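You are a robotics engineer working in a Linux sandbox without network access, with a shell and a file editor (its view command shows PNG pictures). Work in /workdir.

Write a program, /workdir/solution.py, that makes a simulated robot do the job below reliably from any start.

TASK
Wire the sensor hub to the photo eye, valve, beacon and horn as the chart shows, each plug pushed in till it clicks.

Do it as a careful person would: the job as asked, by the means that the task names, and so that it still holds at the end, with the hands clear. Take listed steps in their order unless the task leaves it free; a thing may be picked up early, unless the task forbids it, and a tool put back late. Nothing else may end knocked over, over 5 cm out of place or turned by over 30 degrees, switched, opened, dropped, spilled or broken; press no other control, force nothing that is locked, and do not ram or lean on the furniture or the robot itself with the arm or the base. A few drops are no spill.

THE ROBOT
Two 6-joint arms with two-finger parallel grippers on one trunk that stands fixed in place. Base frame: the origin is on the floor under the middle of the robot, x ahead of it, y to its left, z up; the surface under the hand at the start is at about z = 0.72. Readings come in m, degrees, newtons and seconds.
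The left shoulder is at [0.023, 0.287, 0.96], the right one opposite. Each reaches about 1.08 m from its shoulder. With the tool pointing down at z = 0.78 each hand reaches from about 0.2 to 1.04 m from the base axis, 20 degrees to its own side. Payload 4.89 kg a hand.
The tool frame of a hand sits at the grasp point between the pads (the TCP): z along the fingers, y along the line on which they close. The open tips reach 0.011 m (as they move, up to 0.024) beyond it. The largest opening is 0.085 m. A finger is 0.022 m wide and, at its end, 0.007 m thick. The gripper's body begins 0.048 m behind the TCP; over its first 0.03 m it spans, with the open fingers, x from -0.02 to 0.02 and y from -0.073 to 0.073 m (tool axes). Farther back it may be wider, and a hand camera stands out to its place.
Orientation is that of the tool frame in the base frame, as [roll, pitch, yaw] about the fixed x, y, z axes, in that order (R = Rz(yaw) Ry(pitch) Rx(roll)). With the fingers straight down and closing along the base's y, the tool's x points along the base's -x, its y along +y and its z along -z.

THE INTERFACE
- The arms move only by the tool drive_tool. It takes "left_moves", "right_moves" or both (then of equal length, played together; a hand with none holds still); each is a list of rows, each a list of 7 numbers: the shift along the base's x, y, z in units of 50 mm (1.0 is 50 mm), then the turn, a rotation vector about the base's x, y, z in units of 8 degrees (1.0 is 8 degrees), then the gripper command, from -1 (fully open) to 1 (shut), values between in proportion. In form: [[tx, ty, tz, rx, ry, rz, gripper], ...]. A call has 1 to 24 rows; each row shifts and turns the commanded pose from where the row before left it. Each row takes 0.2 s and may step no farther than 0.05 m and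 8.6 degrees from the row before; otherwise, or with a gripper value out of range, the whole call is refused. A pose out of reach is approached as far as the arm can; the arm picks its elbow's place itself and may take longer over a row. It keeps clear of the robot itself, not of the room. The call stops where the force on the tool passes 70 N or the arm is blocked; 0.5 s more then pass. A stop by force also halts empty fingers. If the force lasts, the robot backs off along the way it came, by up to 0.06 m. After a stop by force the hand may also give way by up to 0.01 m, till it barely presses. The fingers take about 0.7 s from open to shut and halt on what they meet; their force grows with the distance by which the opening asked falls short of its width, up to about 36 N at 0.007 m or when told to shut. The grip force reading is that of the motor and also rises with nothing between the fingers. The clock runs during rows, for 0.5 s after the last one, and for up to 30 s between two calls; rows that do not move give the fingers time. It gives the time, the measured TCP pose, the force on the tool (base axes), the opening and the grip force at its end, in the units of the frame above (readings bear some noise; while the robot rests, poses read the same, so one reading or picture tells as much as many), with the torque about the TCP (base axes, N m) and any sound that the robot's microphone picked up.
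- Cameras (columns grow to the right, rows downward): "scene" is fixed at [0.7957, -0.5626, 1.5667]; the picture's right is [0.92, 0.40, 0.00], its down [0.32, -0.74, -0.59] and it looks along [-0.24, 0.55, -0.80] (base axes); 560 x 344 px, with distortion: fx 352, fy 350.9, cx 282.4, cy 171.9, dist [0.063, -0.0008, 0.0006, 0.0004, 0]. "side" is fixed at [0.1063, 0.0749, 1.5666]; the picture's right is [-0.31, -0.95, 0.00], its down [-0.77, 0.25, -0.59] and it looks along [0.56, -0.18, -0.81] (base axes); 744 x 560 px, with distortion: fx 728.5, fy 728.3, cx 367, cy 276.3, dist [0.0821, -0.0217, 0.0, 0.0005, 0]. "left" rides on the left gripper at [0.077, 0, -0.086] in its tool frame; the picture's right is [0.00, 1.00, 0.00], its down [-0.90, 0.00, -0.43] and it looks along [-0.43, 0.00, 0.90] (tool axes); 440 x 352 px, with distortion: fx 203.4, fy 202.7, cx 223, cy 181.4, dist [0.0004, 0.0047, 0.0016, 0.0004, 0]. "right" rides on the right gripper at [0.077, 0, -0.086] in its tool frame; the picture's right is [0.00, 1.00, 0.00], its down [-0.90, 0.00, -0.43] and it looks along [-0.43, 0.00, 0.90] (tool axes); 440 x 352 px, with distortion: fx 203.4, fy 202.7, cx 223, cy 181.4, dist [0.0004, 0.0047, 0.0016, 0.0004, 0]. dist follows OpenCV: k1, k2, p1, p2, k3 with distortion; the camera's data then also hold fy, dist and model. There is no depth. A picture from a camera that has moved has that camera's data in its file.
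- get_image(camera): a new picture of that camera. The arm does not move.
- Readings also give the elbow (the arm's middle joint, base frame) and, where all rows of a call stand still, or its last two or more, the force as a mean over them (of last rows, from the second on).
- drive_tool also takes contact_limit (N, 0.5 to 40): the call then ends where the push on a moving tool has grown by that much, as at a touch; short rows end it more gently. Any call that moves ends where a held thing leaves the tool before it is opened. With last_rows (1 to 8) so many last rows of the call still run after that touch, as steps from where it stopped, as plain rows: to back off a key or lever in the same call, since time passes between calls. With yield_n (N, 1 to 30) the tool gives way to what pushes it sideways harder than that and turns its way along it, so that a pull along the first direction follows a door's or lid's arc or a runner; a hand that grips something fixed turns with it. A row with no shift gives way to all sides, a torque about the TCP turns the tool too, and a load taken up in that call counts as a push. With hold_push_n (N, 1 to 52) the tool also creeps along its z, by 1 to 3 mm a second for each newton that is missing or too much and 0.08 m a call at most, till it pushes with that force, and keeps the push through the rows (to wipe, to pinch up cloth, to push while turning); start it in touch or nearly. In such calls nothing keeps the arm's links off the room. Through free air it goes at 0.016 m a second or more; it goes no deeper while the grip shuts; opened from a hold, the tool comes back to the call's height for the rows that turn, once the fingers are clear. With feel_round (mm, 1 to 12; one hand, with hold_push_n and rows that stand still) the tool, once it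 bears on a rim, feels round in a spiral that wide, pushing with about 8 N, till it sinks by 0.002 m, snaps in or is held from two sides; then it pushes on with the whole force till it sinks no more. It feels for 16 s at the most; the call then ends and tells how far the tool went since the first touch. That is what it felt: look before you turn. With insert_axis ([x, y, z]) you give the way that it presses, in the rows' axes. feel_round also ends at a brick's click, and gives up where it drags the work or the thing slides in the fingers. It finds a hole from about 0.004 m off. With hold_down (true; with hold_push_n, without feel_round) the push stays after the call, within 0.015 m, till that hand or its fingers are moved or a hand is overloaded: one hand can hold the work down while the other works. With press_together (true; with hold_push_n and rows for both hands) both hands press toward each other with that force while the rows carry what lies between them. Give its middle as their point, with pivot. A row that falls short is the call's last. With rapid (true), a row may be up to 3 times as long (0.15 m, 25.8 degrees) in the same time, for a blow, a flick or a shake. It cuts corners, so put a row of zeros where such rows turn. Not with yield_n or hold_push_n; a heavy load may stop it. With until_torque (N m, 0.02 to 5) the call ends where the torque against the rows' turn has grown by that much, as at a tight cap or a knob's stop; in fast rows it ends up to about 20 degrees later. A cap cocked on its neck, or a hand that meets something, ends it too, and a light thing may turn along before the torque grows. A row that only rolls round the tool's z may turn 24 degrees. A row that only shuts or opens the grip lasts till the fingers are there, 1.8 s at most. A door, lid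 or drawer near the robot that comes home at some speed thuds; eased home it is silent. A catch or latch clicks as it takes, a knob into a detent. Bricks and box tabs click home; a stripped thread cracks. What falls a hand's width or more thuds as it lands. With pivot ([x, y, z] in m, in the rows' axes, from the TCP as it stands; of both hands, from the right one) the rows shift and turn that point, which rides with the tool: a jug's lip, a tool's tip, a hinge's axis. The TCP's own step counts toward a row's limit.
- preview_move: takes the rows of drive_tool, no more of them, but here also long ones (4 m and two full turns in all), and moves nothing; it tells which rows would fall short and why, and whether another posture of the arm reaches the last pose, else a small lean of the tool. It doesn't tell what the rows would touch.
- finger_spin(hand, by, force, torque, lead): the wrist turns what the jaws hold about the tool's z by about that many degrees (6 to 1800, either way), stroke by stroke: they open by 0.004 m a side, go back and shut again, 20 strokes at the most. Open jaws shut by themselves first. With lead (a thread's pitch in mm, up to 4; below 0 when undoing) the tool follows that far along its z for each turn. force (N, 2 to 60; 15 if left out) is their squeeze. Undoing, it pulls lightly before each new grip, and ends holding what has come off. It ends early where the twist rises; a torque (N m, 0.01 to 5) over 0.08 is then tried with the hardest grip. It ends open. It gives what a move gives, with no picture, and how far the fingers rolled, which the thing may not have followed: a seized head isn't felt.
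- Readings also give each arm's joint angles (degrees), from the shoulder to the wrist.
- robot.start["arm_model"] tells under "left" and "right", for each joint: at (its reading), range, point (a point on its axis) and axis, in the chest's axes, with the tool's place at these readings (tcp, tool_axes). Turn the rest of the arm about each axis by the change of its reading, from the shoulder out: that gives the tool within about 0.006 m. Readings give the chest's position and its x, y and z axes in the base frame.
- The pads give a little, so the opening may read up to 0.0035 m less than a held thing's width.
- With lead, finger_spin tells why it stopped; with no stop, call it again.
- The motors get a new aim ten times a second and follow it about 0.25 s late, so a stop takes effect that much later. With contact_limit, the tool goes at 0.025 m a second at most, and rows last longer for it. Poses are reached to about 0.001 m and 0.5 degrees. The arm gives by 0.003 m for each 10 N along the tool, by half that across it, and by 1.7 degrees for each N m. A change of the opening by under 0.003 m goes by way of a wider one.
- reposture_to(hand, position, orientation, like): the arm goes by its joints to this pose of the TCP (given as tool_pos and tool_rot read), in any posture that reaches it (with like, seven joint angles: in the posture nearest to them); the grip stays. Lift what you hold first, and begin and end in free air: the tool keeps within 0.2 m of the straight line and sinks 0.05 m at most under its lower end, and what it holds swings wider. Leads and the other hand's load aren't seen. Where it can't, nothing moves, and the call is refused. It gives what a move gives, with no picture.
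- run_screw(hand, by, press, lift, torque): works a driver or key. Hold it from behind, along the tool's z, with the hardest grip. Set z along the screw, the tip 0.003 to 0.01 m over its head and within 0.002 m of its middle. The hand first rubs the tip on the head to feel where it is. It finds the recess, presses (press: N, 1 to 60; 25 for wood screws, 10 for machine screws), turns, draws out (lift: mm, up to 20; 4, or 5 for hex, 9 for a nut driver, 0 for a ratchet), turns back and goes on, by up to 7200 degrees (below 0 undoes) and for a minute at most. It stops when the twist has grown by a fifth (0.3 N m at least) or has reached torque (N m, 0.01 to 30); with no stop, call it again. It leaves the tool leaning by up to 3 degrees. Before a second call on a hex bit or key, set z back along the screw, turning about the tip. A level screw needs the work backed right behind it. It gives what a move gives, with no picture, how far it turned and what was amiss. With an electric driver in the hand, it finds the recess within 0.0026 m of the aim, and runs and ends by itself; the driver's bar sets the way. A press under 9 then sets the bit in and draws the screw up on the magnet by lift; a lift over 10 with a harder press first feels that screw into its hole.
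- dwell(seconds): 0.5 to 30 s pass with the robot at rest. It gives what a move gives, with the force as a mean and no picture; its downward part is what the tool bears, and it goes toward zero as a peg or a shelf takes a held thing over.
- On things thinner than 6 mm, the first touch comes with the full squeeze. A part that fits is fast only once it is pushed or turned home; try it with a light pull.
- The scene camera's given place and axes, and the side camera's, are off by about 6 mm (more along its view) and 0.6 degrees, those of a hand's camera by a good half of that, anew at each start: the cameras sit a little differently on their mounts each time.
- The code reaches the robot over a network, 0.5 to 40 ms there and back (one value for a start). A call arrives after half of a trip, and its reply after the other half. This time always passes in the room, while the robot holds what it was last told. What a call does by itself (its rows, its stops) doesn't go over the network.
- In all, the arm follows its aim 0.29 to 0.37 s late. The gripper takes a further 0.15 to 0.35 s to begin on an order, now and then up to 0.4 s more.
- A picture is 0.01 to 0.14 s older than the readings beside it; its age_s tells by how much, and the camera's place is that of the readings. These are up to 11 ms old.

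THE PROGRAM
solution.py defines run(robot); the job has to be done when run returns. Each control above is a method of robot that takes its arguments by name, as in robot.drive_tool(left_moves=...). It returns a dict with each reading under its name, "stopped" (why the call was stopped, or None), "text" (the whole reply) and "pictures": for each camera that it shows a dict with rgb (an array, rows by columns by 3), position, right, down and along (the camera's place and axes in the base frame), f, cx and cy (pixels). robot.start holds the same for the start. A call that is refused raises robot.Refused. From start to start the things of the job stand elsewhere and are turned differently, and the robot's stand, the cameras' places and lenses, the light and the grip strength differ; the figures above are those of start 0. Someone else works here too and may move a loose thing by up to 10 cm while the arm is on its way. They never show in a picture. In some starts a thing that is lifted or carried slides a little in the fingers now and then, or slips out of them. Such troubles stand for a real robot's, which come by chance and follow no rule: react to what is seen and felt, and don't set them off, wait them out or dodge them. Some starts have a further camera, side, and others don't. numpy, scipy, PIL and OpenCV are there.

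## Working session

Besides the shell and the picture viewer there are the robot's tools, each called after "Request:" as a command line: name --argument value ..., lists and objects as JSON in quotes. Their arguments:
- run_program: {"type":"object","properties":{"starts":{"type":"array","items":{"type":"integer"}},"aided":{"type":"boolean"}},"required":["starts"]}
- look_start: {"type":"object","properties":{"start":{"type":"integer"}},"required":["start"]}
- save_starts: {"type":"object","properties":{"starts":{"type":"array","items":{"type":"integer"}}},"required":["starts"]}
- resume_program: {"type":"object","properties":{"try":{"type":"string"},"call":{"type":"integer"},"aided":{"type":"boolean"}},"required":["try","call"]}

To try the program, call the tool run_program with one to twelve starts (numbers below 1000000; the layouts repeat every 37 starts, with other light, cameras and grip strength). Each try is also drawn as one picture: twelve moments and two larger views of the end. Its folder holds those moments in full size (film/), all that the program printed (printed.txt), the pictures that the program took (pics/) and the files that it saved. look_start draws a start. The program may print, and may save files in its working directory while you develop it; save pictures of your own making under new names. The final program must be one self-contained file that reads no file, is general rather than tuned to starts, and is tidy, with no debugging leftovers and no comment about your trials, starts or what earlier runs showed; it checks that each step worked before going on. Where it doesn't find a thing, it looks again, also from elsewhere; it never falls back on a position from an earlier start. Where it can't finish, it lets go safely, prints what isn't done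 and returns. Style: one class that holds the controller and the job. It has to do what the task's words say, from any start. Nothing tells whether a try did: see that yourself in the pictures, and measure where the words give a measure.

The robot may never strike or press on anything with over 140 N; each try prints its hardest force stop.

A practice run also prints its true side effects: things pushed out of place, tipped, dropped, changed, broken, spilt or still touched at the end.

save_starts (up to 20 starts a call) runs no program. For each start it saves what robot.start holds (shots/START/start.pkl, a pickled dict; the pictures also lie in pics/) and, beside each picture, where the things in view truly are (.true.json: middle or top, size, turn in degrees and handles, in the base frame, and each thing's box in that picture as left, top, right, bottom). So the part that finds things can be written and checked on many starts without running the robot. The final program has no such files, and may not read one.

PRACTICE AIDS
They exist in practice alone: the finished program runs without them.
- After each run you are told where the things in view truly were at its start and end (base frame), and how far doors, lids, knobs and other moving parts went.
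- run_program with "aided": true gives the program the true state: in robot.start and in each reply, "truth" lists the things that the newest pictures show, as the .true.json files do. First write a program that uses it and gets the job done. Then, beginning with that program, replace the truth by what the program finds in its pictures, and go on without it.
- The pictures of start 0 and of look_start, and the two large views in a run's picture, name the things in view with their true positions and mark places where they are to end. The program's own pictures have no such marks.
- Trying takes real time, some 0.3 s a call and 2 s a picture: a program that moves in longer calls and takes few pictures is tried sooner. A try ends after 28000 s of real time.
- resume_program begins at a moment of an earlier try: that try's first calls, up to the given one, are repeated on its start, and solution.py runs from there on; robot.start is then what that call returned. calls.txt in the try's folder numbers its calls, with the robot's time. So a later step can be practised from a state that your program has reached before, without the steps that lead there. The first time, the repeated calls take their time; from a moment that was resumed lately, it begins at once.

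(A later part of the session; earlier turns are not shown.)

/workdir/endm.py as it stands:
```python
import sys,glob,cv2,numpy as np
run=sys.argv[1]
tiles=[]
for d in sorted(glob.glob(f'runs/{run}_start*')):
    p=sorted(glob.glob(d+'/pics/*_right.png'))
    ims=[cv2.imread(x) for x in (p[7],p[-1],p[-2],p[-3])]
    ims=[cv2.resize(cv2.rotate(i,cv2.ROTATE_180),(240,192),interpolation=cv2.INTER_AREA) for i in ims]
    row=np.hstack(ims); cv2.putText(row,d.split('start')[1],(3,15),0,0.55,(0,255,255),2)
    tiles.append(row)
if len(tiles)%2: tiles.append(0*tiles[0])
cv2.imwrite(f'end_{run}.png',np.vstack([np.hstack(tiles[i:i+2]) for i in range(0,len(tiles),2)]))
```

Request:
run_program --starts '[3702,3705,3708,3711,3714,3717,3720,3723,3726,3729,3732,3735]'

```text
start 3702: the program ran to its end; ended at 509 s after 244 calls; force stops 0; side effects: none; picture: runs/031_start3702/film.png
truly, at the start (base frame, m): lead with red plugs middle [0.794, 0.058, 0.723]; red plug middle [0.631, 0.214, 0.727], turned -124.0 degrees; red plug middle [0.956, -0.097, 0.727], turned -137.0 degrees; lead with green plugs middle [0.603, -0.026, 0.723]; green plug middle [0.756, -0.19, 0.727], turned 54.0 degrees; green plug middle [0.448, 0.138, 0.727], turned -127.0 degrees; lead with white plugs middle [0.752, -0.044, 0.723]; white plug middle [0.616, 0.135, 0.727], turned 32.0 degrees; white plug middle [0.887, -0.224, 0.727], turned 174.0 degrees; lead with blue plugs middle [0.645, 0.0, 0.723]; blue plug middle [0.797, -0.165, 0.727], turned 44.0 degrees; blue plug middle [0.491, 0.164, 0.727], turned 42.0 degrees; wiring chart middle [0.931, 0.294, 0.853], turned -28.0 degrees; clamp plate middle [0.948, -0.382, 0.726], turned -45.0 degrees
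truly, at the end (base frame, m): lead with red plugs middle [0.731, -0.039, 0.735]; red plug middle [0.732, 0.114, 0.75], turned 135.0 degrees; red plug middle [0.889, -0.044, 0.75], turned -68.0 degrees; lead with green plugs middle [0.607, 0.086, 0.735]; green plug middle [0.761, 0.084, 0.75], turned -46.0 degrees; green plug middle [0.599, 0.246, 0.75], turned 139.0 degrees; lead with white plugs middle [0.795, -0.1, 0.734]; white plug middle [0.791, 0.054, 0.75], turned -46.0 degrees; white plug middle [0.953, -0.107, 0.75], turned 135.0 degrees; lead with blue plugs middle [0.666, 0.026, 0.735]; blue plug middle [0.821, 0.025, 0.75], turned -43.0 degrees; blue plug middle [0.663, 0.182, 0.75], turned -66.0 degrees; wiring chart middle [0.931, 0.294, 0.853], turned -28.0 degrees
All eight plugs clicked home.

start 3705: the program ran to its end; ended at 469 s after 222 calls; force stops 0; side effects: none; picture: runs/031_start3705/film.png
truly, at the start (base frame, m): lead with red plugs middle [0.718, 0.081, 0.723]; red plug middle [0.556, 0.236, 0.727], turned -123.0 degrees; red plug middle [0.881, -0.075, 0.727], turned -137.0 degrees; lead with green plugs middle [0.739, -0.081, 0.724]; green plug middle [0.917, -0.216, 0.727], turned 55.0 degrees; green plug middle [0.556, 0.048, 0.728], turned 71.0 degrees; lead with white plugs middle [0.774, -0.006, 0.723]; white plug middle [0.607, 0.144, 0.727], turned 43.0 degrees; white plug middle [0.94, -0.158, 0.727], turned -170.0 degrees; lead with blue plugs middle [0.645, -0.045, 0.723]; blue plug middle [0.775, -0.229, 0.727], turned 36.0 degrees; blue plug middle [0.515, 0.138, 0.727], turned 35.0 degrees; wiring chart middle [0.955, 0.181, 0.853], turned -47.0 degrees
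truly, at the end (base frame, m): lead with red plugs middle [0.731, -0.038, 0.735]; red plug middle [0.732, 0.114, 0.75], turned -41.0 degrees; red plug middle [0.889, -0.044, 0.75], turned 126.0 degrees; lead with green plugs middle [0.603, 0.09, 0.736]; green plug middle [0.761, 0.084, 0.75], turned -35.0 degrees; green plug middle [0.599, 0.246, 0.75], turned 127.0 degrees; lead with white plugs middle [0.796, -0.101, 0.735]; white plug middle [0.791, 0.054, 0.75], turned -45.0 degrees; white plug middle [0.953, -0.108, 0.75], turned 136.0 degrees; lead with blue plugs middle [0.666, 0.026, 0.738]; blue plug middle [0.821, 0.025, 0.75], turned -45.0 degrees; blue plug middle [0.663, 0.182, 0.75], turned -96.0 degrees; wiring chart middle [0.955, 0.181, 0.853], turned -47.0 degrees
All eight plugs clicked home.

start 3708: the program ran to its end; ended at 1147 s after 538 calls; force stops 0; side effects: none; picture: runs/031_start3708/film.png
truly, at the start (base frame, m): lead with red plugs middle [0.775, -0.118, 0.723]; red plug middle [0.576, -0.016, 0.727], turned -120.0 degrees; red plug middle [0.971, -0.225, 0.727], turned -120.0 degrees; lead with green plugs middle [0.783, -0.16, 0.725]; green plug middle [0.882, -0.362, 0.727], turned -156.0 degrees; green plug middle [0.675, 0.037, 0.727], turned -154.0 degrees; lead with white plugs middle [0.698, -0.012, 0.724]; white plug middle [0.523, 0.123, 0.727], turned 30.0 degrees; white plug middle [0.84, -0.177, 0.728], turned -32.0 degrees; lead with blue plugs middle [0.578, -0.057, 0.723]; blue plug middle [0.74, -0.213, 0.727], turned 47.0 degrees; blue plug middle [0.414, 0.098, 0.727], turned 46.0 degrees
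truly, at the end (base frame, m): lead with red plugs middle [0.694, -0.103, 0.734]; red plug middle [0.661, 0.043, 0.75], turned 156.0 degrees; red plug middle [0.819, -0.116, 0.751], turned -13.0 degrees; lead with green plugs middle [0.53, 0.021, 0.737]; green plug middle [0.529, 0.175, 0.75], turned 135.0 degrees; green plug middle [0.691, 0.013, 0.75], turned -45.0 degrees; lead with white plugs middle [0.727, -0.12, 0.745]; white plug middle [0.72, -0.016, 0.75], turned 134.0 degrees; white plug middle [0.882, -0.178, 0.75], turned -47.0 degrees; lead with blue plugs middle [0.595, -0.043, 0.735]; blue plug middle [0.75, -0.046, 0.75], turned -48.0 degrees; blue plug middle [0.592, 0.112, 0.75], turned 146.0 degrees
All eight plugs clicked home.

start 3711: the program ran to its end; ended at 498 s after 241 calls; force stops 0; side effects: none; picture: runs/031_start3711/film.png
truly, at the start (base frame, m): lead with red plugs middle [0.804, -0.001, 0.723]; red plug middle [0.665, 0.176, 0.727], turned -111.0 degrees; red plug middle [0.938, -0.181, 0.727], turned -150.0 degrees; lead with green plugs middle [0.698, -0.111, 0.723]; green plug middle [0.857, -0.27, 0.727], turned 56.0 degrees; green plug middle [0.539, 0.048, 0.727], turned -125.0 degrees; lead with white plugs middle [0.706, 0.081, 0.723]; white plug middle [0.554, 0.247, 0.727], turned 36.0 degrees; white plug middle [0.853, -0.089, 0.727], turned 76.0 degrees; lead with blue plugs middle [0.668, -0.004, 0.723]; blue plug middle [0.818, -0.171, 0.727], turned 43.0 degrees; blue plug middle [0.517, 0.163, 0.727], turned 41.0 degrees
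truly, at the end (base frame, m): lead with red plugs middle [0.732, -0.04, 0.735]; red plug middle [0.732, 0.114, 0.75], turned 153.0 degrees; red plug middle [0.889, -0.044, 0.75], turned 137.0 degrees; lead with green plugs middle [0.607, 0.087, 0.735]; green plug middle [0.761, 0.084, 0.75], turned 152.0 degrees; green plug middle [0.599, 0.246, 0.75], turned -47.0 degrees; lead with white plugs middle [0.792, -0.097, 0.734]; white plug middle [0.791, 0.054, 0.75], turned -47.0 degrees; white plug middle [0.953, -0.108, 0.75], turned 135.0 degrees; lead with blue plugs middle [0.667, 0.026, 0.735]; blue plug middle [0.821, 0.025, 0.75], turned -98.0 degrees; blue plug middle [0.663, 0.182, 0.75], turned -50.0 degrees
All eight plugs clicked home.

start 3714: the program ran to its end; ended at 565 s after 261 calls; force stops 0; side effects: none; picture: runs/031_start3714/film.png
truly, at the start (base frame, m): lead with red plugs middle [0.823, 0.006, 0.725]; red plug middle [0.715, 0.203, 0.727], turned 29.0 degrees; red plug middle [0.937, -0.188, 0.727], turned 30.0 degrees; lead with green plugs middle [0.684, -0.041, 0.723]; green plug middle [0.842, -0.2, 0.727], turned 55.0 degrees; green plug middle [0.526, 0.119, 0.727], turned -124.0 degrees; lead with white plugs middle [0.721, 0.132, 0.723]; white plug middle [0.547, 0.273, 0.727], turned 26.0 degrees; white plug middle [0.896, -0.01, 0.727], turned -162.0 degrees; lead with blue plugs middle [0.716, 0.112, 0.725]; blue plug middle [0.817, -0.088, 0.727], turned -150.0 degrees; blue plug middle [0.605, 0.306, 0.727], turned -143.0 degrees; clamp plate middle [0.983, -0.346, 0.726], turned -45.0 degrees
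truly, at the end (base frame, m): lead with red plugs middle [0.766, -0.002, 0.733]; red plug middle [0.767, 0.149, 0.75], turned -55.0 degrees; red plug middle [0.925, -0.008, 0.75], turned 135.0 degrees; lead with green plugs middle [0.643, 0.122, 0.735]; green plug middle [0.797, 0.12, 0.75], turned 134.0 degrees; green plug middle [0.635, 0.281, 0.75], turned -46.0 degrees; lead with white plugs middle [0.826, -0.043, 0.736]; white plug middle [0.826, 0.09, 0.75], turned -54.0 degrees; white plug middle [0.988, -0.072, 0.75], turned -47.0 degrees; lead with blue plugs middle [0.703, 0.061, 0.735]; blue plug middle [0.856, 0.06, 0.75], turned -45.0 degrees; blue plug middle [0.698, 0.218, 0.75], turned 137.0 degrees; wiring chart middle [1.052, 0.244, 0.853], turned -52.0 degrees
All eight plugs clicked home.

start 3717: the program ran to its end; ended at 567 s after 283 calls; force stops 0; side effects: none; picture: runs/031_start3717/film.png
truly, at the start (base frame, m): lead with red plugs middle [0.685, -0.11, 0.725]; red plug middle [0.512, 0.034, 0.727], turned -127.0 degrees; red plug middle [0.86, -0.251, 0.727], turned -126.0 degrees; lead with green plugs middle [0.624, -0.178, 0.723]; green plug middle [0.806, -0.31, 0.727], turned 65.0 degrees; green plug middle [0.441, -0.047, 0.727], turned -115.0 degrees; lead with white plugs middle [0.768, -0.056, 0.723]; white plug middle [0.612, 0.105, 0.727], turned 38.0 degrees; white plug middle [0.923, -0.219, 0.727], turned -155.0 degrees; lead with blue plugs middle [0.608, -0.073, 0.723]; blue plug middle [0.81, -0.171, 0.727], turned 66.0 degrees; blue plug middle [0.419, 0.047, 0.727], turned 51.0 degrees; clamp plate middle [0.877, -0.453, 0.726], turned -45.0 degrees; wiring chart middle [0.962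, 0.176, 0.853], turned -47.0 degrees; wing nut middle [0.979, -0.562, 0.733], turned -45.0 degrees
truly, at the end (base frame, m): lead with red plugs middle [0.669, -0.117, 0.735]; red plug middle [0.661, 0.043, 0.75], turned -46.0 degrees; red plug middle [0.819, -0.115, 0.75], turned 136.0 degrees; lead with green plugs middle [0.536, 0.016, 0.735]; green plug middle [0.691, 0.013, 0.75], turned -53.0 degrees; green plug middle [0.529, 0.175, 0.75], turned -49.0 degrees; lead with white plugs middle [0.721, -0.169, 0.736]; white plug middle [0.72, -0.017, 0.75], turned 39.0 degrees; white plug middle [0.882, -0.178, 0.75], turned 127.0 degrees; lead with blue plugs middle [0.62, -0.041, 0.736]; blue plug middle [0.75, -0.046, 0.75], turned 162.0 degrees; blue plug middle [0.592, 0.112, 0.75], turned -54.0 degrees
All eight plugs clicked home.

start 3720: the program ran to its end; ended at 743 s after 359 calls; force stops 0; side effects: none; picture: runs/031_start3720/film.png
truly, at the start (base frame, m): lead with red plugs middle [0.692, -0.402, 0.723]; red plug middle [0.685, -0.177, 0.727], turned -15.0 degrees; red plug middle [0.698, -0.627, 0.727], turned 178.0 degrees; lead with green plugs middle [0.64, -0.485, 0.723]; green plug middle [0.589, -0.703, 0.727], turned 20.0 degrees; green plug middle [0.7, -0.268, 0.727], turned 148.0 degrees; lead with white plugs middle [0.613, -0.374, 0.724]; white plug middle [0.598, -0.151, 0.727], turned 3.0 degrees; white plug middle [0.659, -0.594, 0.728], turned 10.0 degrees; lead with blue plugs middle [0.521, -0.472, 0.723]; blue plug middle [0.478, -0.692, 0.727], turned -10.0 degrees; blue plug middle [0.563, -0.251, 0.727], turned -12.0 degrees; clamp plate middle [0.5, -0.84, 0.726], turned -90.0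 degrees
truly, at the end (base frame, m): lead with red plugs middle [0.614, -0.454, 0.748]; red plug middle [0.698, -0.337, 0.75], turned -92.0 degrees; red plug middle [0.698, -0.56, 0.75], turned 92.0 degrees; lead with green plugs middle [0.597, -0.273, 0.734]; green plug middle [0.698, -0.379, 0.75], turned -93.0 degrees; green plug middle [0.698, -0.15, 0.75], turned -98.0 degrees; lead with white plugs middle [0.591, -0.53, 0.736]; white plug middle [0.698, -0.421, 0.75], turned 91.0 degrees; white plug middle [0.698, -0.65, 0.75], turned -91.0 degrees; lead with blue plugs middle [0.59, -0.354, 0.735]; blue plug middle [0.698, -0.463, 0.75], turned -90.0 degrees; blue plug middle [0.698, -0.24, 0.75], turned 91.0 degrees
All eight plugs clicked home.

start 3723: the program ran to its end; ended at 652 s after 312 calls; force stops 0; side effects: none; picture: runs/031_start3723/film.png
truly, at the start (base frame, m): lead with red plugs middle [0.627, 0.121, 0.723]; red plug middle [0.402, 0.114, 0.727], turned -76.0 degrees; red plug middle [0.851, 0.129, 0.727], turned -92.0 degrees; lead with green plugs middle [0.697, 0.035, 0.723]; green plug middle [0.918, 0.073, 0.727], turned 102.0 degrees; green plug middle [0.473, 0.027, 0.727], turned 83.0 degrees; lead with white plugs middle [0.572, 0.065, 0.723]; white plug middle [0.348, 0.053, 0.727], turned 87.0 degrees; white plug middle [0.797, 0.076, 0.727], turned -106.0 degrees; lead with blue plugs middle [0.575, -0.012, 0.723]; blue plug middle [0.799, 0.001, 0.727], turned 94.0 degrees; blue plug middle [0.351, -0.027, 0.727], turned 94.0 degrees; wiring chart middle [0.636, 0.437, 0.853], turned -4.0 degrees
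truly, at the end (base frame, m): lead with red plugs middle [0.693, 0.039, 0.734]; red plug middle [0.587, 0.148, 0.75], turned -7.0 degrees; red plug middle [0.81, 0.148, 0.75], turned -167.0 degrees; lead with green plugs middle [0.514, 0.04, 0.738]; green plug middle [0.629, 0.148, 0.75], turned -180.0 degrees; green plug middle [0.4, 0.148, 0.75], turned 6.0 degrees; lead with white plugs middle [0.781, 0.042, 0.736]; white plug middle [0.671, 0.148, 0.75], turned -5.0 degrees; white plug middle [0.899, 0.148, 0.75], turned 180.0 degrees; lead with blue plugs middle [0.604, 0.04, 0.737]; blue plug middle [0.713, 0.148, 0.75], turned 11.0 degrees; blue plug middle [0.49, 0.148, 0.75], turned -5.0 degrees
All eight plugs clicked home.

start 3726: the program ran to its end; ended at 530 s after 258 calls; force stops 0; side effects: none; picture: runs/031_start3726/film.png
truly, at the start (base frame, m): lead with red plugs middle [0.719, 0.078, 0.724]; red plug middle [0.497, 0.115, 0.727], turned -107.0 degrees; red plug middle [0.94, 0.041, 0.727], turned -100.0 degrees; lead with green plugs middle [0.563, -0.038, 0.723]; green plug middle [0.787, -0.023, 0.727], turned -91.0 degrees; green plug middle [0.339, -0.038, 0.727], turned -100.0 degrees; lead with white plugs middle [0.649, 0.119, 0.723]; white plug middle [0.425, 0.102, 0.727], turned 90.0 degrees; white plug middle [0.873, 0.136, 0.727], turned -120.0 degrees; lead with blue plugs middle [0.631, -0.03, 0.725]; blue plug middle [0.851, -0.079, 0.727], turned 79.0 degrees; blue plug middle [0.411, 0.012, 0.727], turned 80.0 degrees; wiring chart middle [0.55, 0.368, 0.853], turned 7.0 degrees
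truly, at the end (base frame, m): lead with red plugs middle [0.695, 0.039, 0.733]; red plug middle [0.587, 0.148, 0.75], turned -178.0 degrees; red plug middle [0.81, 0.148, 0.75], turned -3.0 degrees; lead with green plugs middle [0.524, 0.042, 0.735]; green plug middle [0.629, 0.148, 0.75], turned 0.0 degrees; green plug middle [0.4, 0.148, 0.75], turned -162.0 degrees; lead with white plugs middle [0.785, 0.041, 0.736]; white plug middle [0.671, 0.148, 0.75], turned 0.0 degrees; white plug middle [0.9, 0.148, 0.75], turned -180.0 degrees; lead with blue plugs middle [0.582, 0.044, 0.74]; blue plug middle [0.713, 0.148, 0.75], turned 180.0 degrees; blue plug middle [0.49, 0.148, 0.75], turned -2.0 degrees; wiring chart middle [0.55, 0.368, 0.853], turned 7.0 degrees
All eight plugs clicked home.

start 3729: the program ran to its end; ended at 455 s after 222 calls; force stops 0; side effects: none; picture: runs/031_start3729/film.png
truly, at the start (base frame, m): lead with red plugs middle [0.644, 0.019, 0.725]; red plug middle [0.495, 0.185, 0.727], turned -126.0 degrees; red plug middle [0.752, -0.172, 0.727], turned -160.0 degrees; lead with green plugs middle [0.572, -0.172, 0.723]; green plug middle [0.751, -0.308, 0.727], turned 63.0 degrees; green plug middle [0.393, -0.036, 0.727], turned -117.0 degrees; lead with white plugs middle [0.686, -0.024, 0.725]; white plug middle [0.545, 0.152, 0.727], turned -140.0 degrees; white plug middle [0.83, -0.197, 0.727], turned -141.0 degrees; lead with blue plugs middle [0.641, -0.151, 0.723]; blue plug middle [0.829, -0.273, 0.727], turned 58.0 degrees; blue plug middle [0.452, -0.029, 0.727], turned 56.0 degrees; wiring chart middle [0.877, 0.215, 0.853], turned -47.0 degrees; clamp plate middle [0.877, -0.453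, 0.726], turned -45.0 degrees
truly, at the end (base frame, m): lead with red plugs middle [0.66, -0.109, 0.733]; red plug middle [0.661, 0.043, 0.75], turned 138.0 degrees; red plug middle [0.819, -0.115, 0.75], turned 135.0 degrees; lead with green plugs middle [0.536, 0.015, 0.735]; green plug middle [0.691, 0.013, 0.75], turned -44.0 degrees; green plug middle [0.529, 0.175, 0.75], turned 131.0 degrees; lead with white plugs middle [0.72, -0.168, 0.735]; white plug middle [0.72, -0.017, 0.75], turned 137.0 degrees; white plug middle [0.882, -0.178, 0.75], turned -47.0 degrees; lead with blue plugs middle [0.596, -0.045, 0.735]; blue plug middle [0.75, -0.046, 0.75], turned -43.0 degrees; blue plug middle [0.592, 0.111, 0.75], turned 140.0 degrees
All eight plugs clicked home.

start 3732: the program ran to its end; ended at 451 s after 222 calls; force stops 0; side effects: none; picture: runs/031_start3732/film.png
truly, at the start (base frame, m): lead with red plugs middle [0.745, -0.053, 0.723]; red plug middle [0.577, 0.096, 0.727], turned -121.0 degrees; red plug middle [0.913, -0.203, 0.727], turned -136.0 degrees; lead with green plugs middle [0.669, -0.094, 0.723]; green plug middle [0.839, -0.24, 0.727], turned 60.0 degrees; green plug middle [0.498, 0.052, 0.727], turned -120.0 degrees; lead with white plugs middle [0.686, 0.07, 0.723]; white plug middle [0.51, 0.21, 0.727], turned 46.0 degrees; white plug middle [0.861, -0.071, 0.727], turned -167.0 degrees; lead with blue plugs middle [0.614, 0.013, 0.723]; blue plug middle [0.768, -0.151, 0.727], turned 44.0 degrees; blue plug middle [0.46, 0.177, 0.727], turned 42.0 degrees; wiring chart middle [0.958, 0.187, 0.853], turned -29.0 degrees
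truly, at the end (base frame, m): lead with red plugs middle [0.731, -0.039, 0.734]; red plug middle [0.732, 0.114, 0.75], turned 162.0 degrees; red plug middle [0.889, -0.044, 0.75], turned 156.0 degrees; lead with green plugs middle [0.607, 0.086, 0.736]; green plug middle [0.761, 0.084, 0.75], turned -46.0 degrees; green plug middle [0.599, 0.246, 0.75], turned 161.0 degrees; lead with white plugs middle [0.795, -0.101, 0.735]; white plug middle [0.791, 0.054, 0.75], turned -53.0 degrees; white plug middle [0.953, -0.108, 0.75], turned 135.0 degrees; lead with blue plugs middle [0.666, 0.026, 0.735]; blue plug middle [0.821, 0.025, 0.75], turned 144.0 degrees; blue plug middle [0.663, 0.182, 0.75], turned -52.0 degrees; wiring chart middle [0.958, 0.187, 0.853], turned -29.0 degrees
All eight plugs clicked home.

start 3735: the program ran to its end; ended at 547 s after 259 calls; force stops 0; side effects: none; picture: runs/031_start3735/film.png
truly, at the start (base frame, m): lead with red plugs middle [0.692, 0.069, 0.724]; red plug middle [0.542, 0.237, 0.727], turned 42.0 degrees; red plug middle [0.843, -0.098, 0.727], turned 44.0 degrees; lead with green plugs middle [0.647, -0.137, 0.723]; green plug middle [0.841, -0.25, 0.727], turned 77.0 degrees; green plug middle [0.453, -0.024, 0.727], turned -100.0 degrees; lead with white plugs middle [0.639, 0.033, 0.723]; white plug middle [0.472, 0.183, 0.727], turned -126.0 degrees; white plug middle [0.805, -0.12, 0.727], turned -133.0 degrees; lead with blue plugs middle [0.65, -0.054, 0.726]; blue plug middle [0.858, -0.07, 0.729], turned 61.0 degrees; blue plug middle [0.478, 0.075, 0.727], turned 32.0 degrees; wiring chart middle [0.833, 0.324, 0.853], turned -61.0 degrees; clamp plate middle [0.877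, -0.382, 0.726], turned -45.0 degrees
truly, at the end (base frame, m): lead with red plugs middle [0.659, -0.039, 0.736]; red plug middle [0.661, 0.114, 0.75], turned 135.0 degrees; red plug middle [0.818, -0.044, 0.75], turned -43.0 degrees; lead with green plugs middle [0.536, 0.086, 0.736]; green plug middle [0.691, 0.084, 0.75], turned -46.0 degrees; green plug middle [0.529, 0.246, 0.75], turned 140.0 degrees; lead with white plugs middle [0.724, -0.101, 0.737]; white plug middle [0.72, 0.054, 0.75], turned 137.0 degrees; white plug middle [0.882, -0.107, 0.75], turned 144.0 degrees; lead with blue plugs middle [0.596, 0.026, 0.735]; blue plug middle [0.75, 0.025, 0.75], turned -45.0 degrees; blue plug middle [0.592, 0.182, 0.75], turned -156.0 degrees
All eight plugs clicked home.
```

Request:
run_program --starts '[3736]'

```text
start 3736: the program ran to its end; ended at 457 s after 238 calls; force stops 0; side effects: none; picture: runs/032_start3736/film.png
truly, at the start (base frame, m): lead with red plugs middle [0.75, -0.078, 0.723]; red plug middle [0.604, 0.093, 0.727], turned -130.0 degrees; red plug middle [0.896, -0.249, 0.727], turned -143.0 degrees; lead with green plugs middle [0.592, -0.055, 0.723]; green plug middle [0.748, -0.216, 0.727], turned 55.0 degrees; green plug middle [0.434, 0.106, 0.727], turned -125.0 degrees; lead with white plugs middle [0.704, 0.09, 0.723]; white plug middle [0.574, 0.273, 0.727], turned 30.0 degrees; white plug middle [0.833, -0.095, 0.727], turned -177.0 degrees; lead with blue plugs middle [0.802, -0.01, 0.723]; blue plug middle [0.935, -0.191, 0.727], turned 37.0 degrees; blue plug middle [0.668, 0.17, 0.727], turned 36.0 degrees
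truly, at the end (base frame, m): lead with red plugs middle [0.731, -0.039, 0.736]; red plug middle [0.732, 0.114, 0.75], turned 149.0 degrees; red plug middle [0.889, -0.044, 0.75], turned -124.0 degrees; lead with green plugs middle [0.607, 0.086, 0.736]; green plug middle [0.761, 0.084, 0.75], turned -44.0 degrees; green plug middle [0.599, 0.246, 0.75], turned -171.0 degrees; lead with white plugs middle [0.795, -0.1, 0.735]; white plug middle [0.791, 0.054, 0.75], turned -45.0 degrees; white plug middle [0.953, -0.107, 0.75], turned 135.0 degrees; lead with blue plugs middle [0.668, 0.026, 0.733]; blue plug middle [0.821, 0.025, 0.75], turned -49.0 degrees; blue plug middle [0.663, 0.182, 0.75], turned -50.0 degrees; wiring chart middle [0.932, 0.258, 0.853], turned -38.0 degrees
All eight plugs clicked home.
```

```bash
cd /workdir && python endm.py '03[12]' && mv 'end_03[12].png' end_031.png && cmp solution.py clean_A.py && cmp solution.py runs/032_start3736/solution.py && echo same && ls runs/031_start3708/pics/*_right.png | wc -l
```

```text
same
104
```

View /workdir/end_031.png

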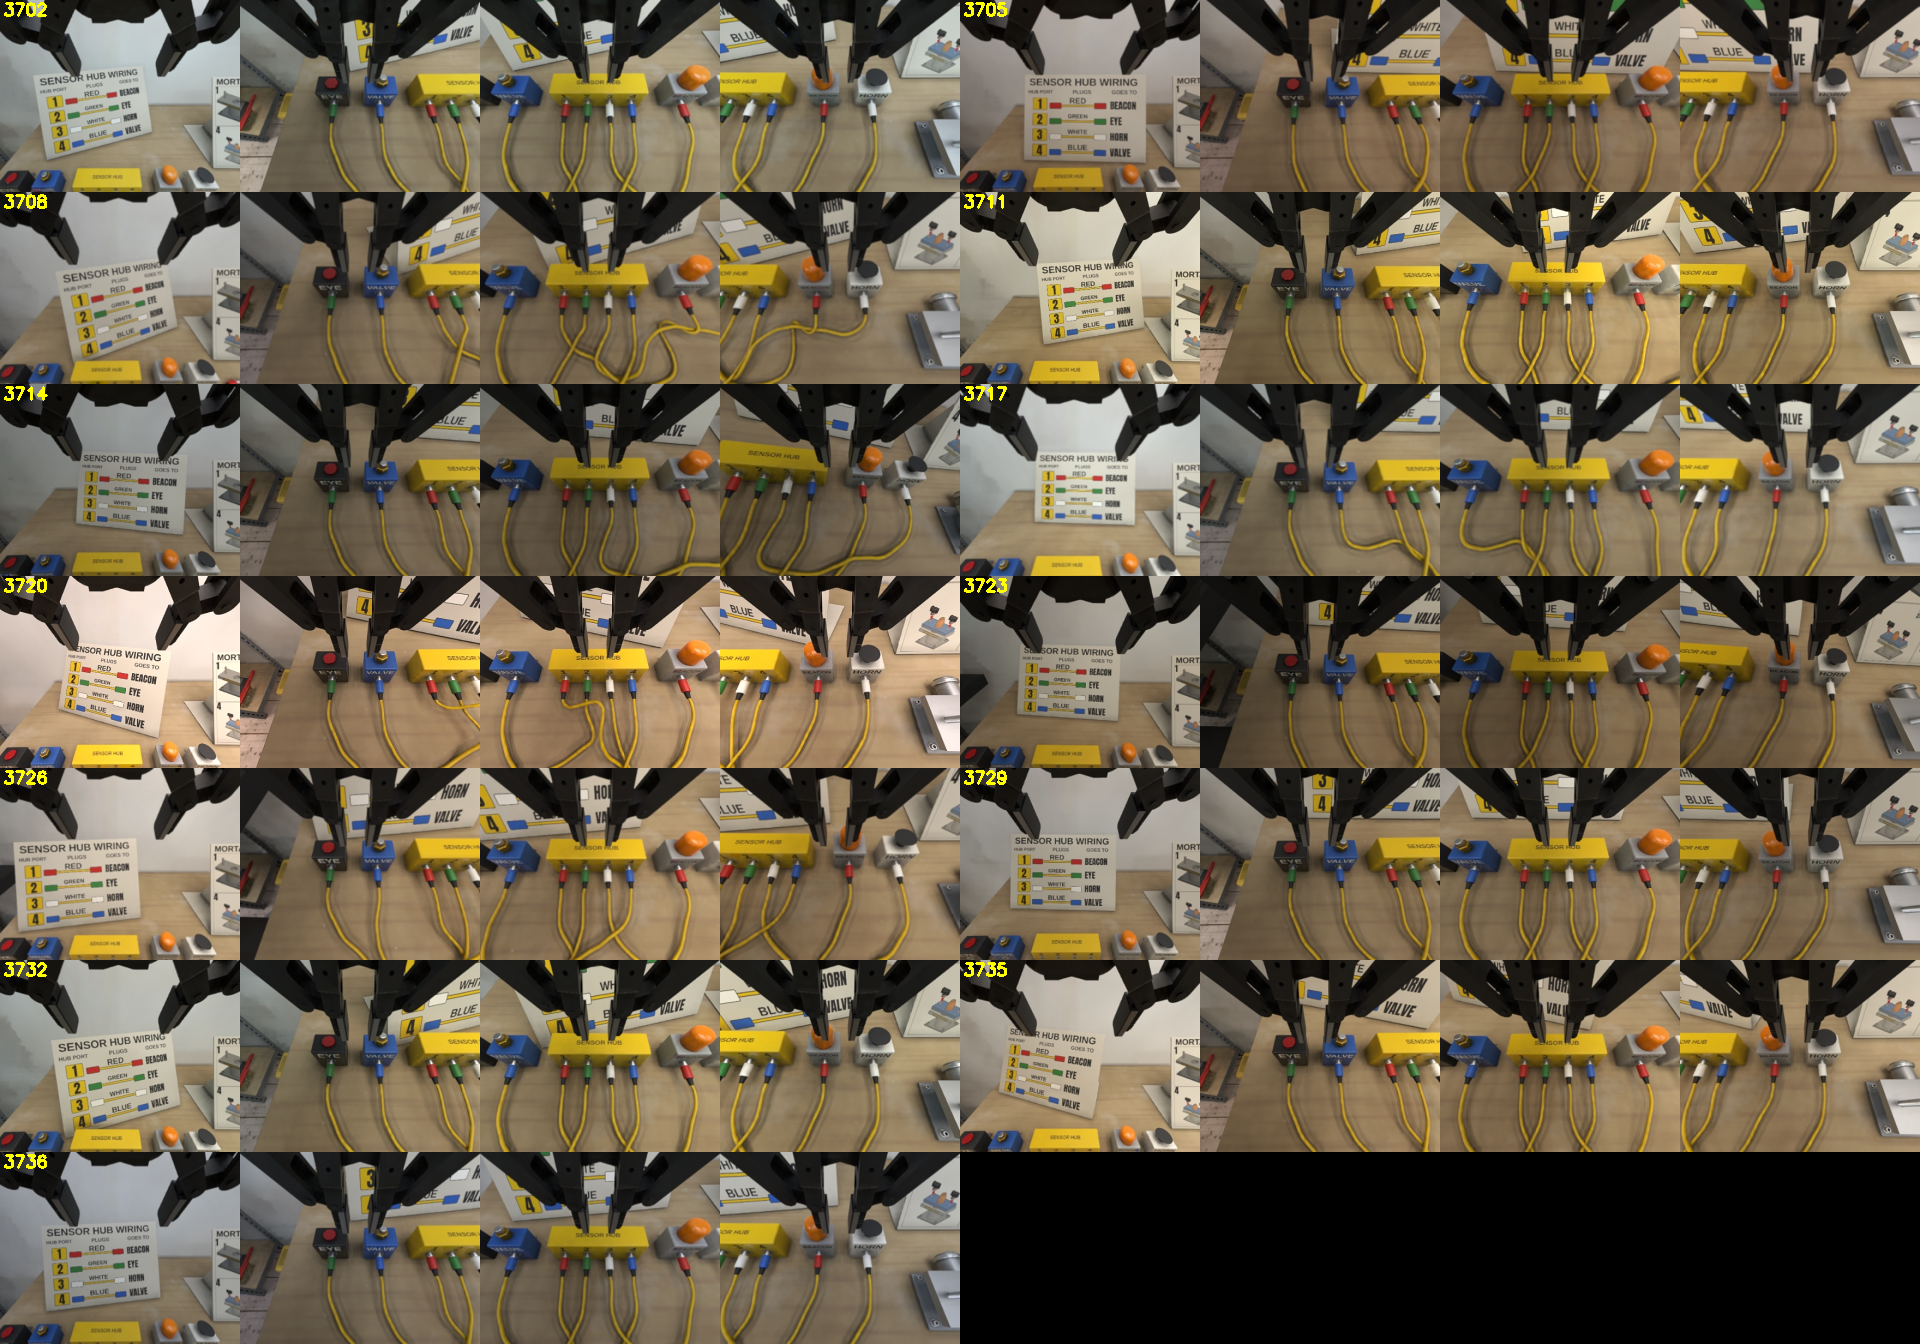

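View /workdir/runs/031_start3708/film.png

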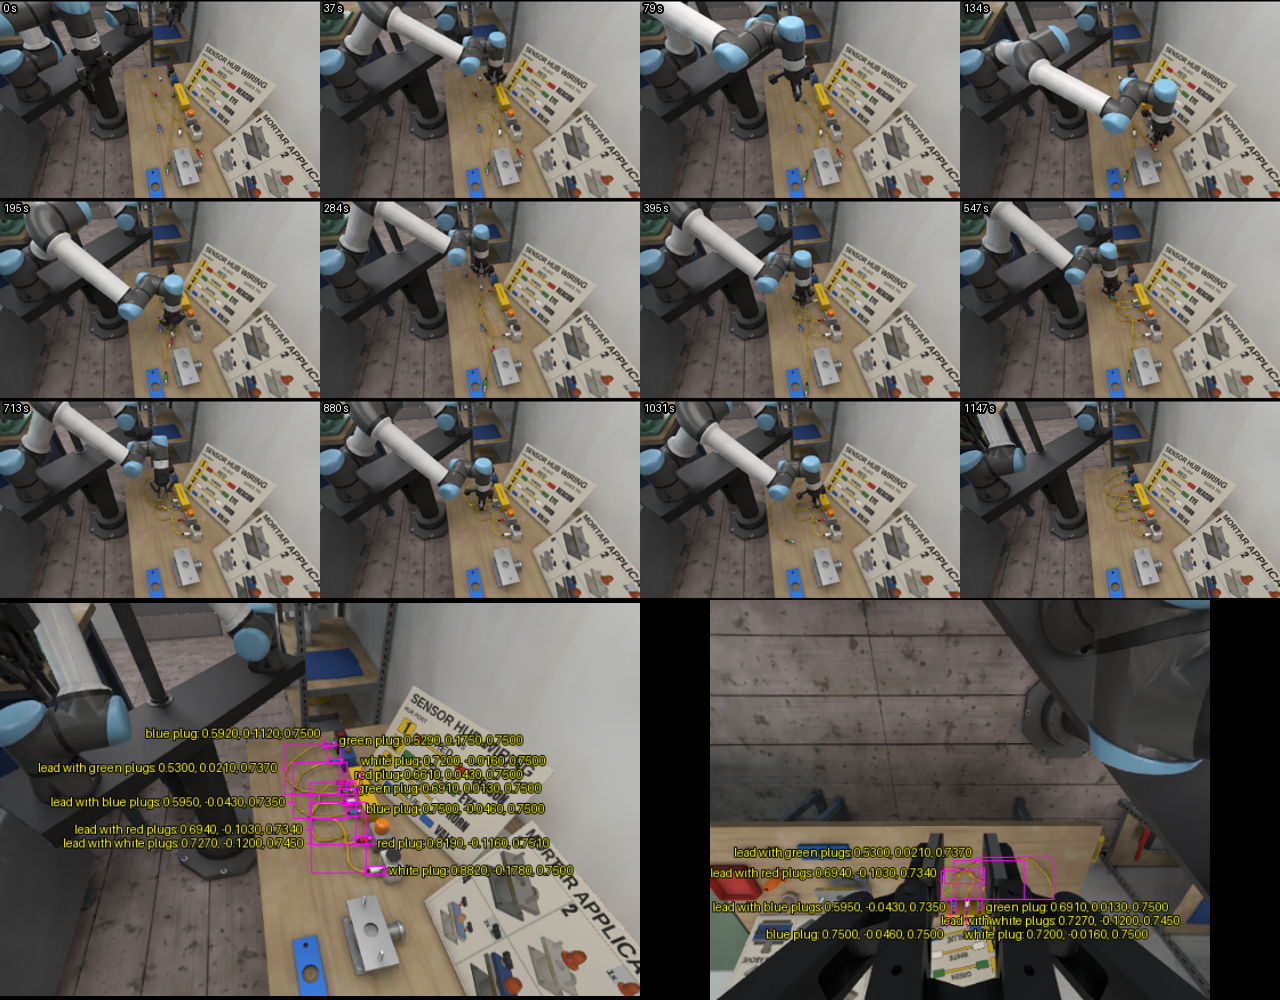

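```bash
cd /workdir && python - <<'EOF'
import glob,cv2,numpy as np
p=sorted(glob.glob('runs/031_start3708/pics/*_right.png'))[52:100:2]
t=[]
for f in p:
    i=cv2.resize(cv2.rotate(cv2.imread(f),cv2.ROTATE_180),(330,264),interpolation=cv2.INTER_AREA)
    cv2.putText(i,f[-13:-10],(3,15),0,0.55,(0,255,255),2); t.append(i)
cv2.imwrite('m3708.png',np.vstack([np.hstack(t[i:i+6]) for i in range(0,24,6)]))
EOF
```

```text
(no output)
```

View /workdir/m3708.png

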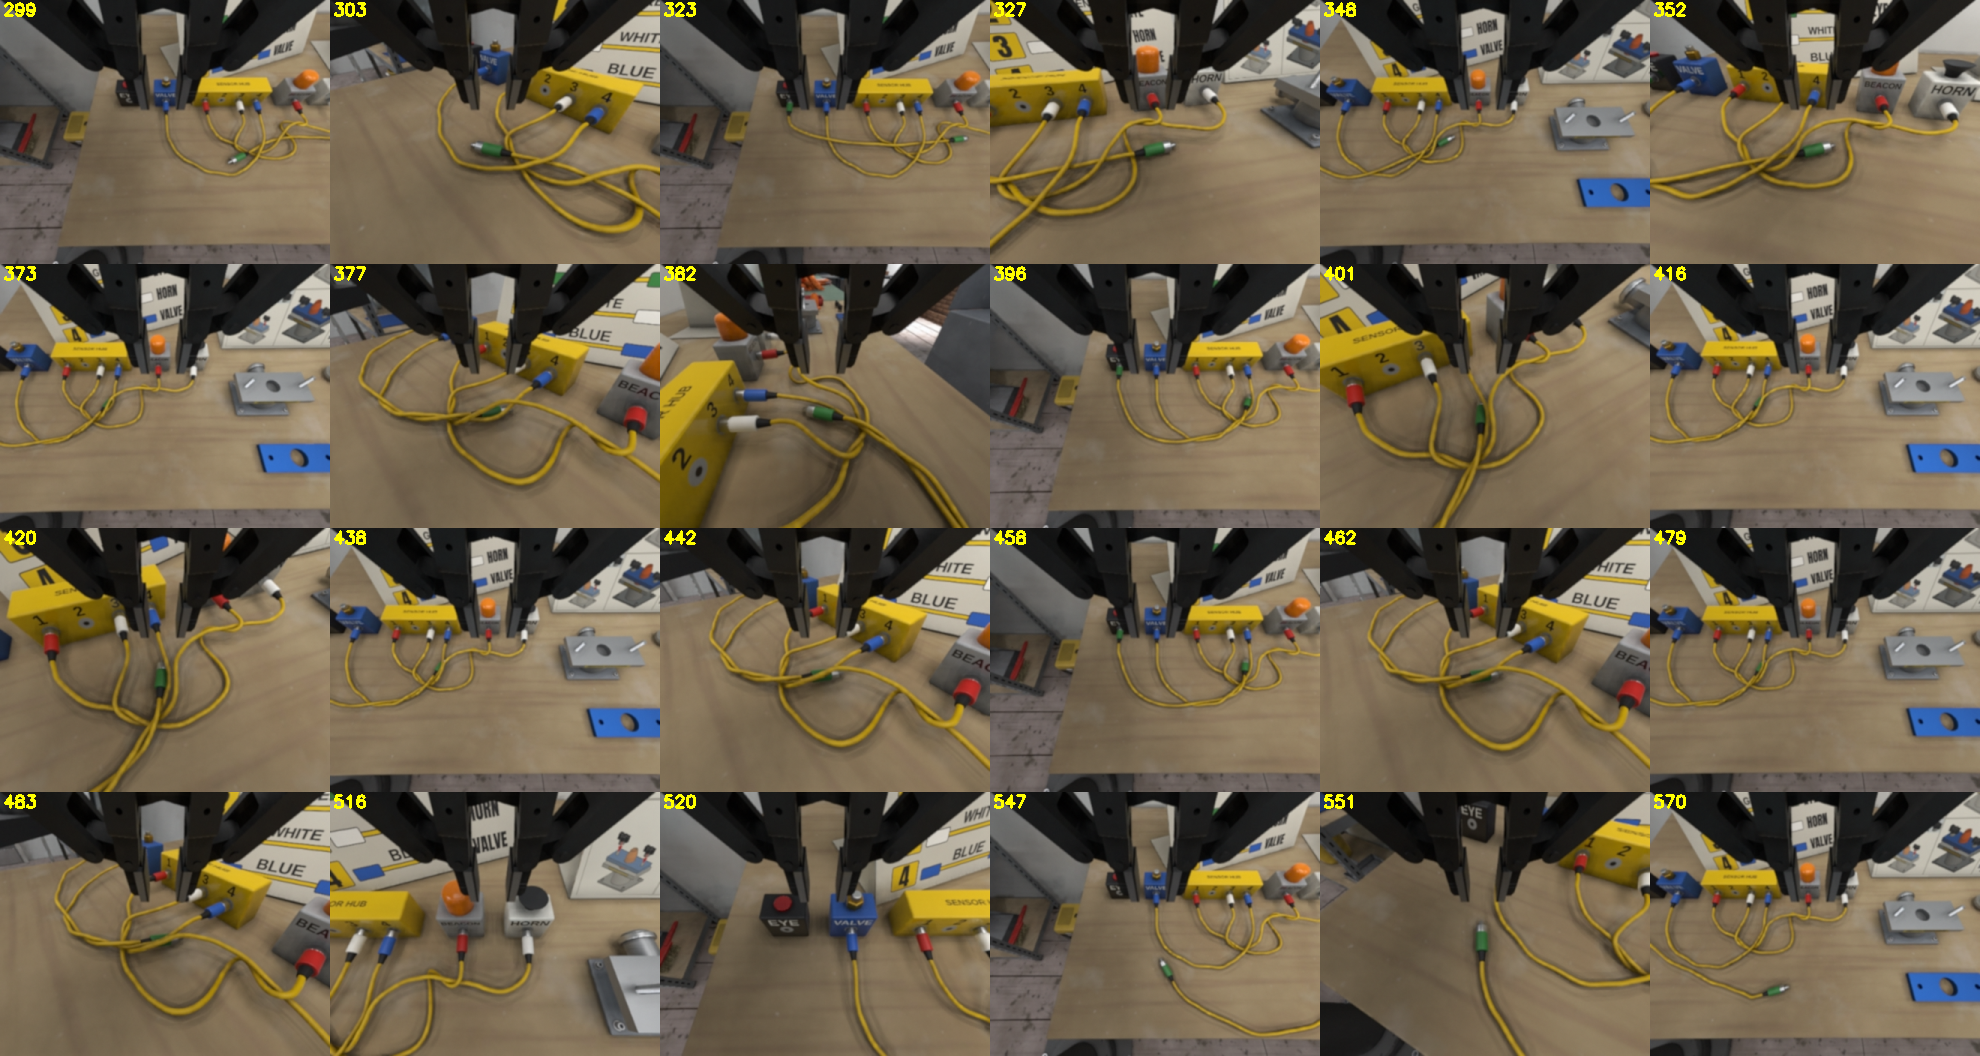

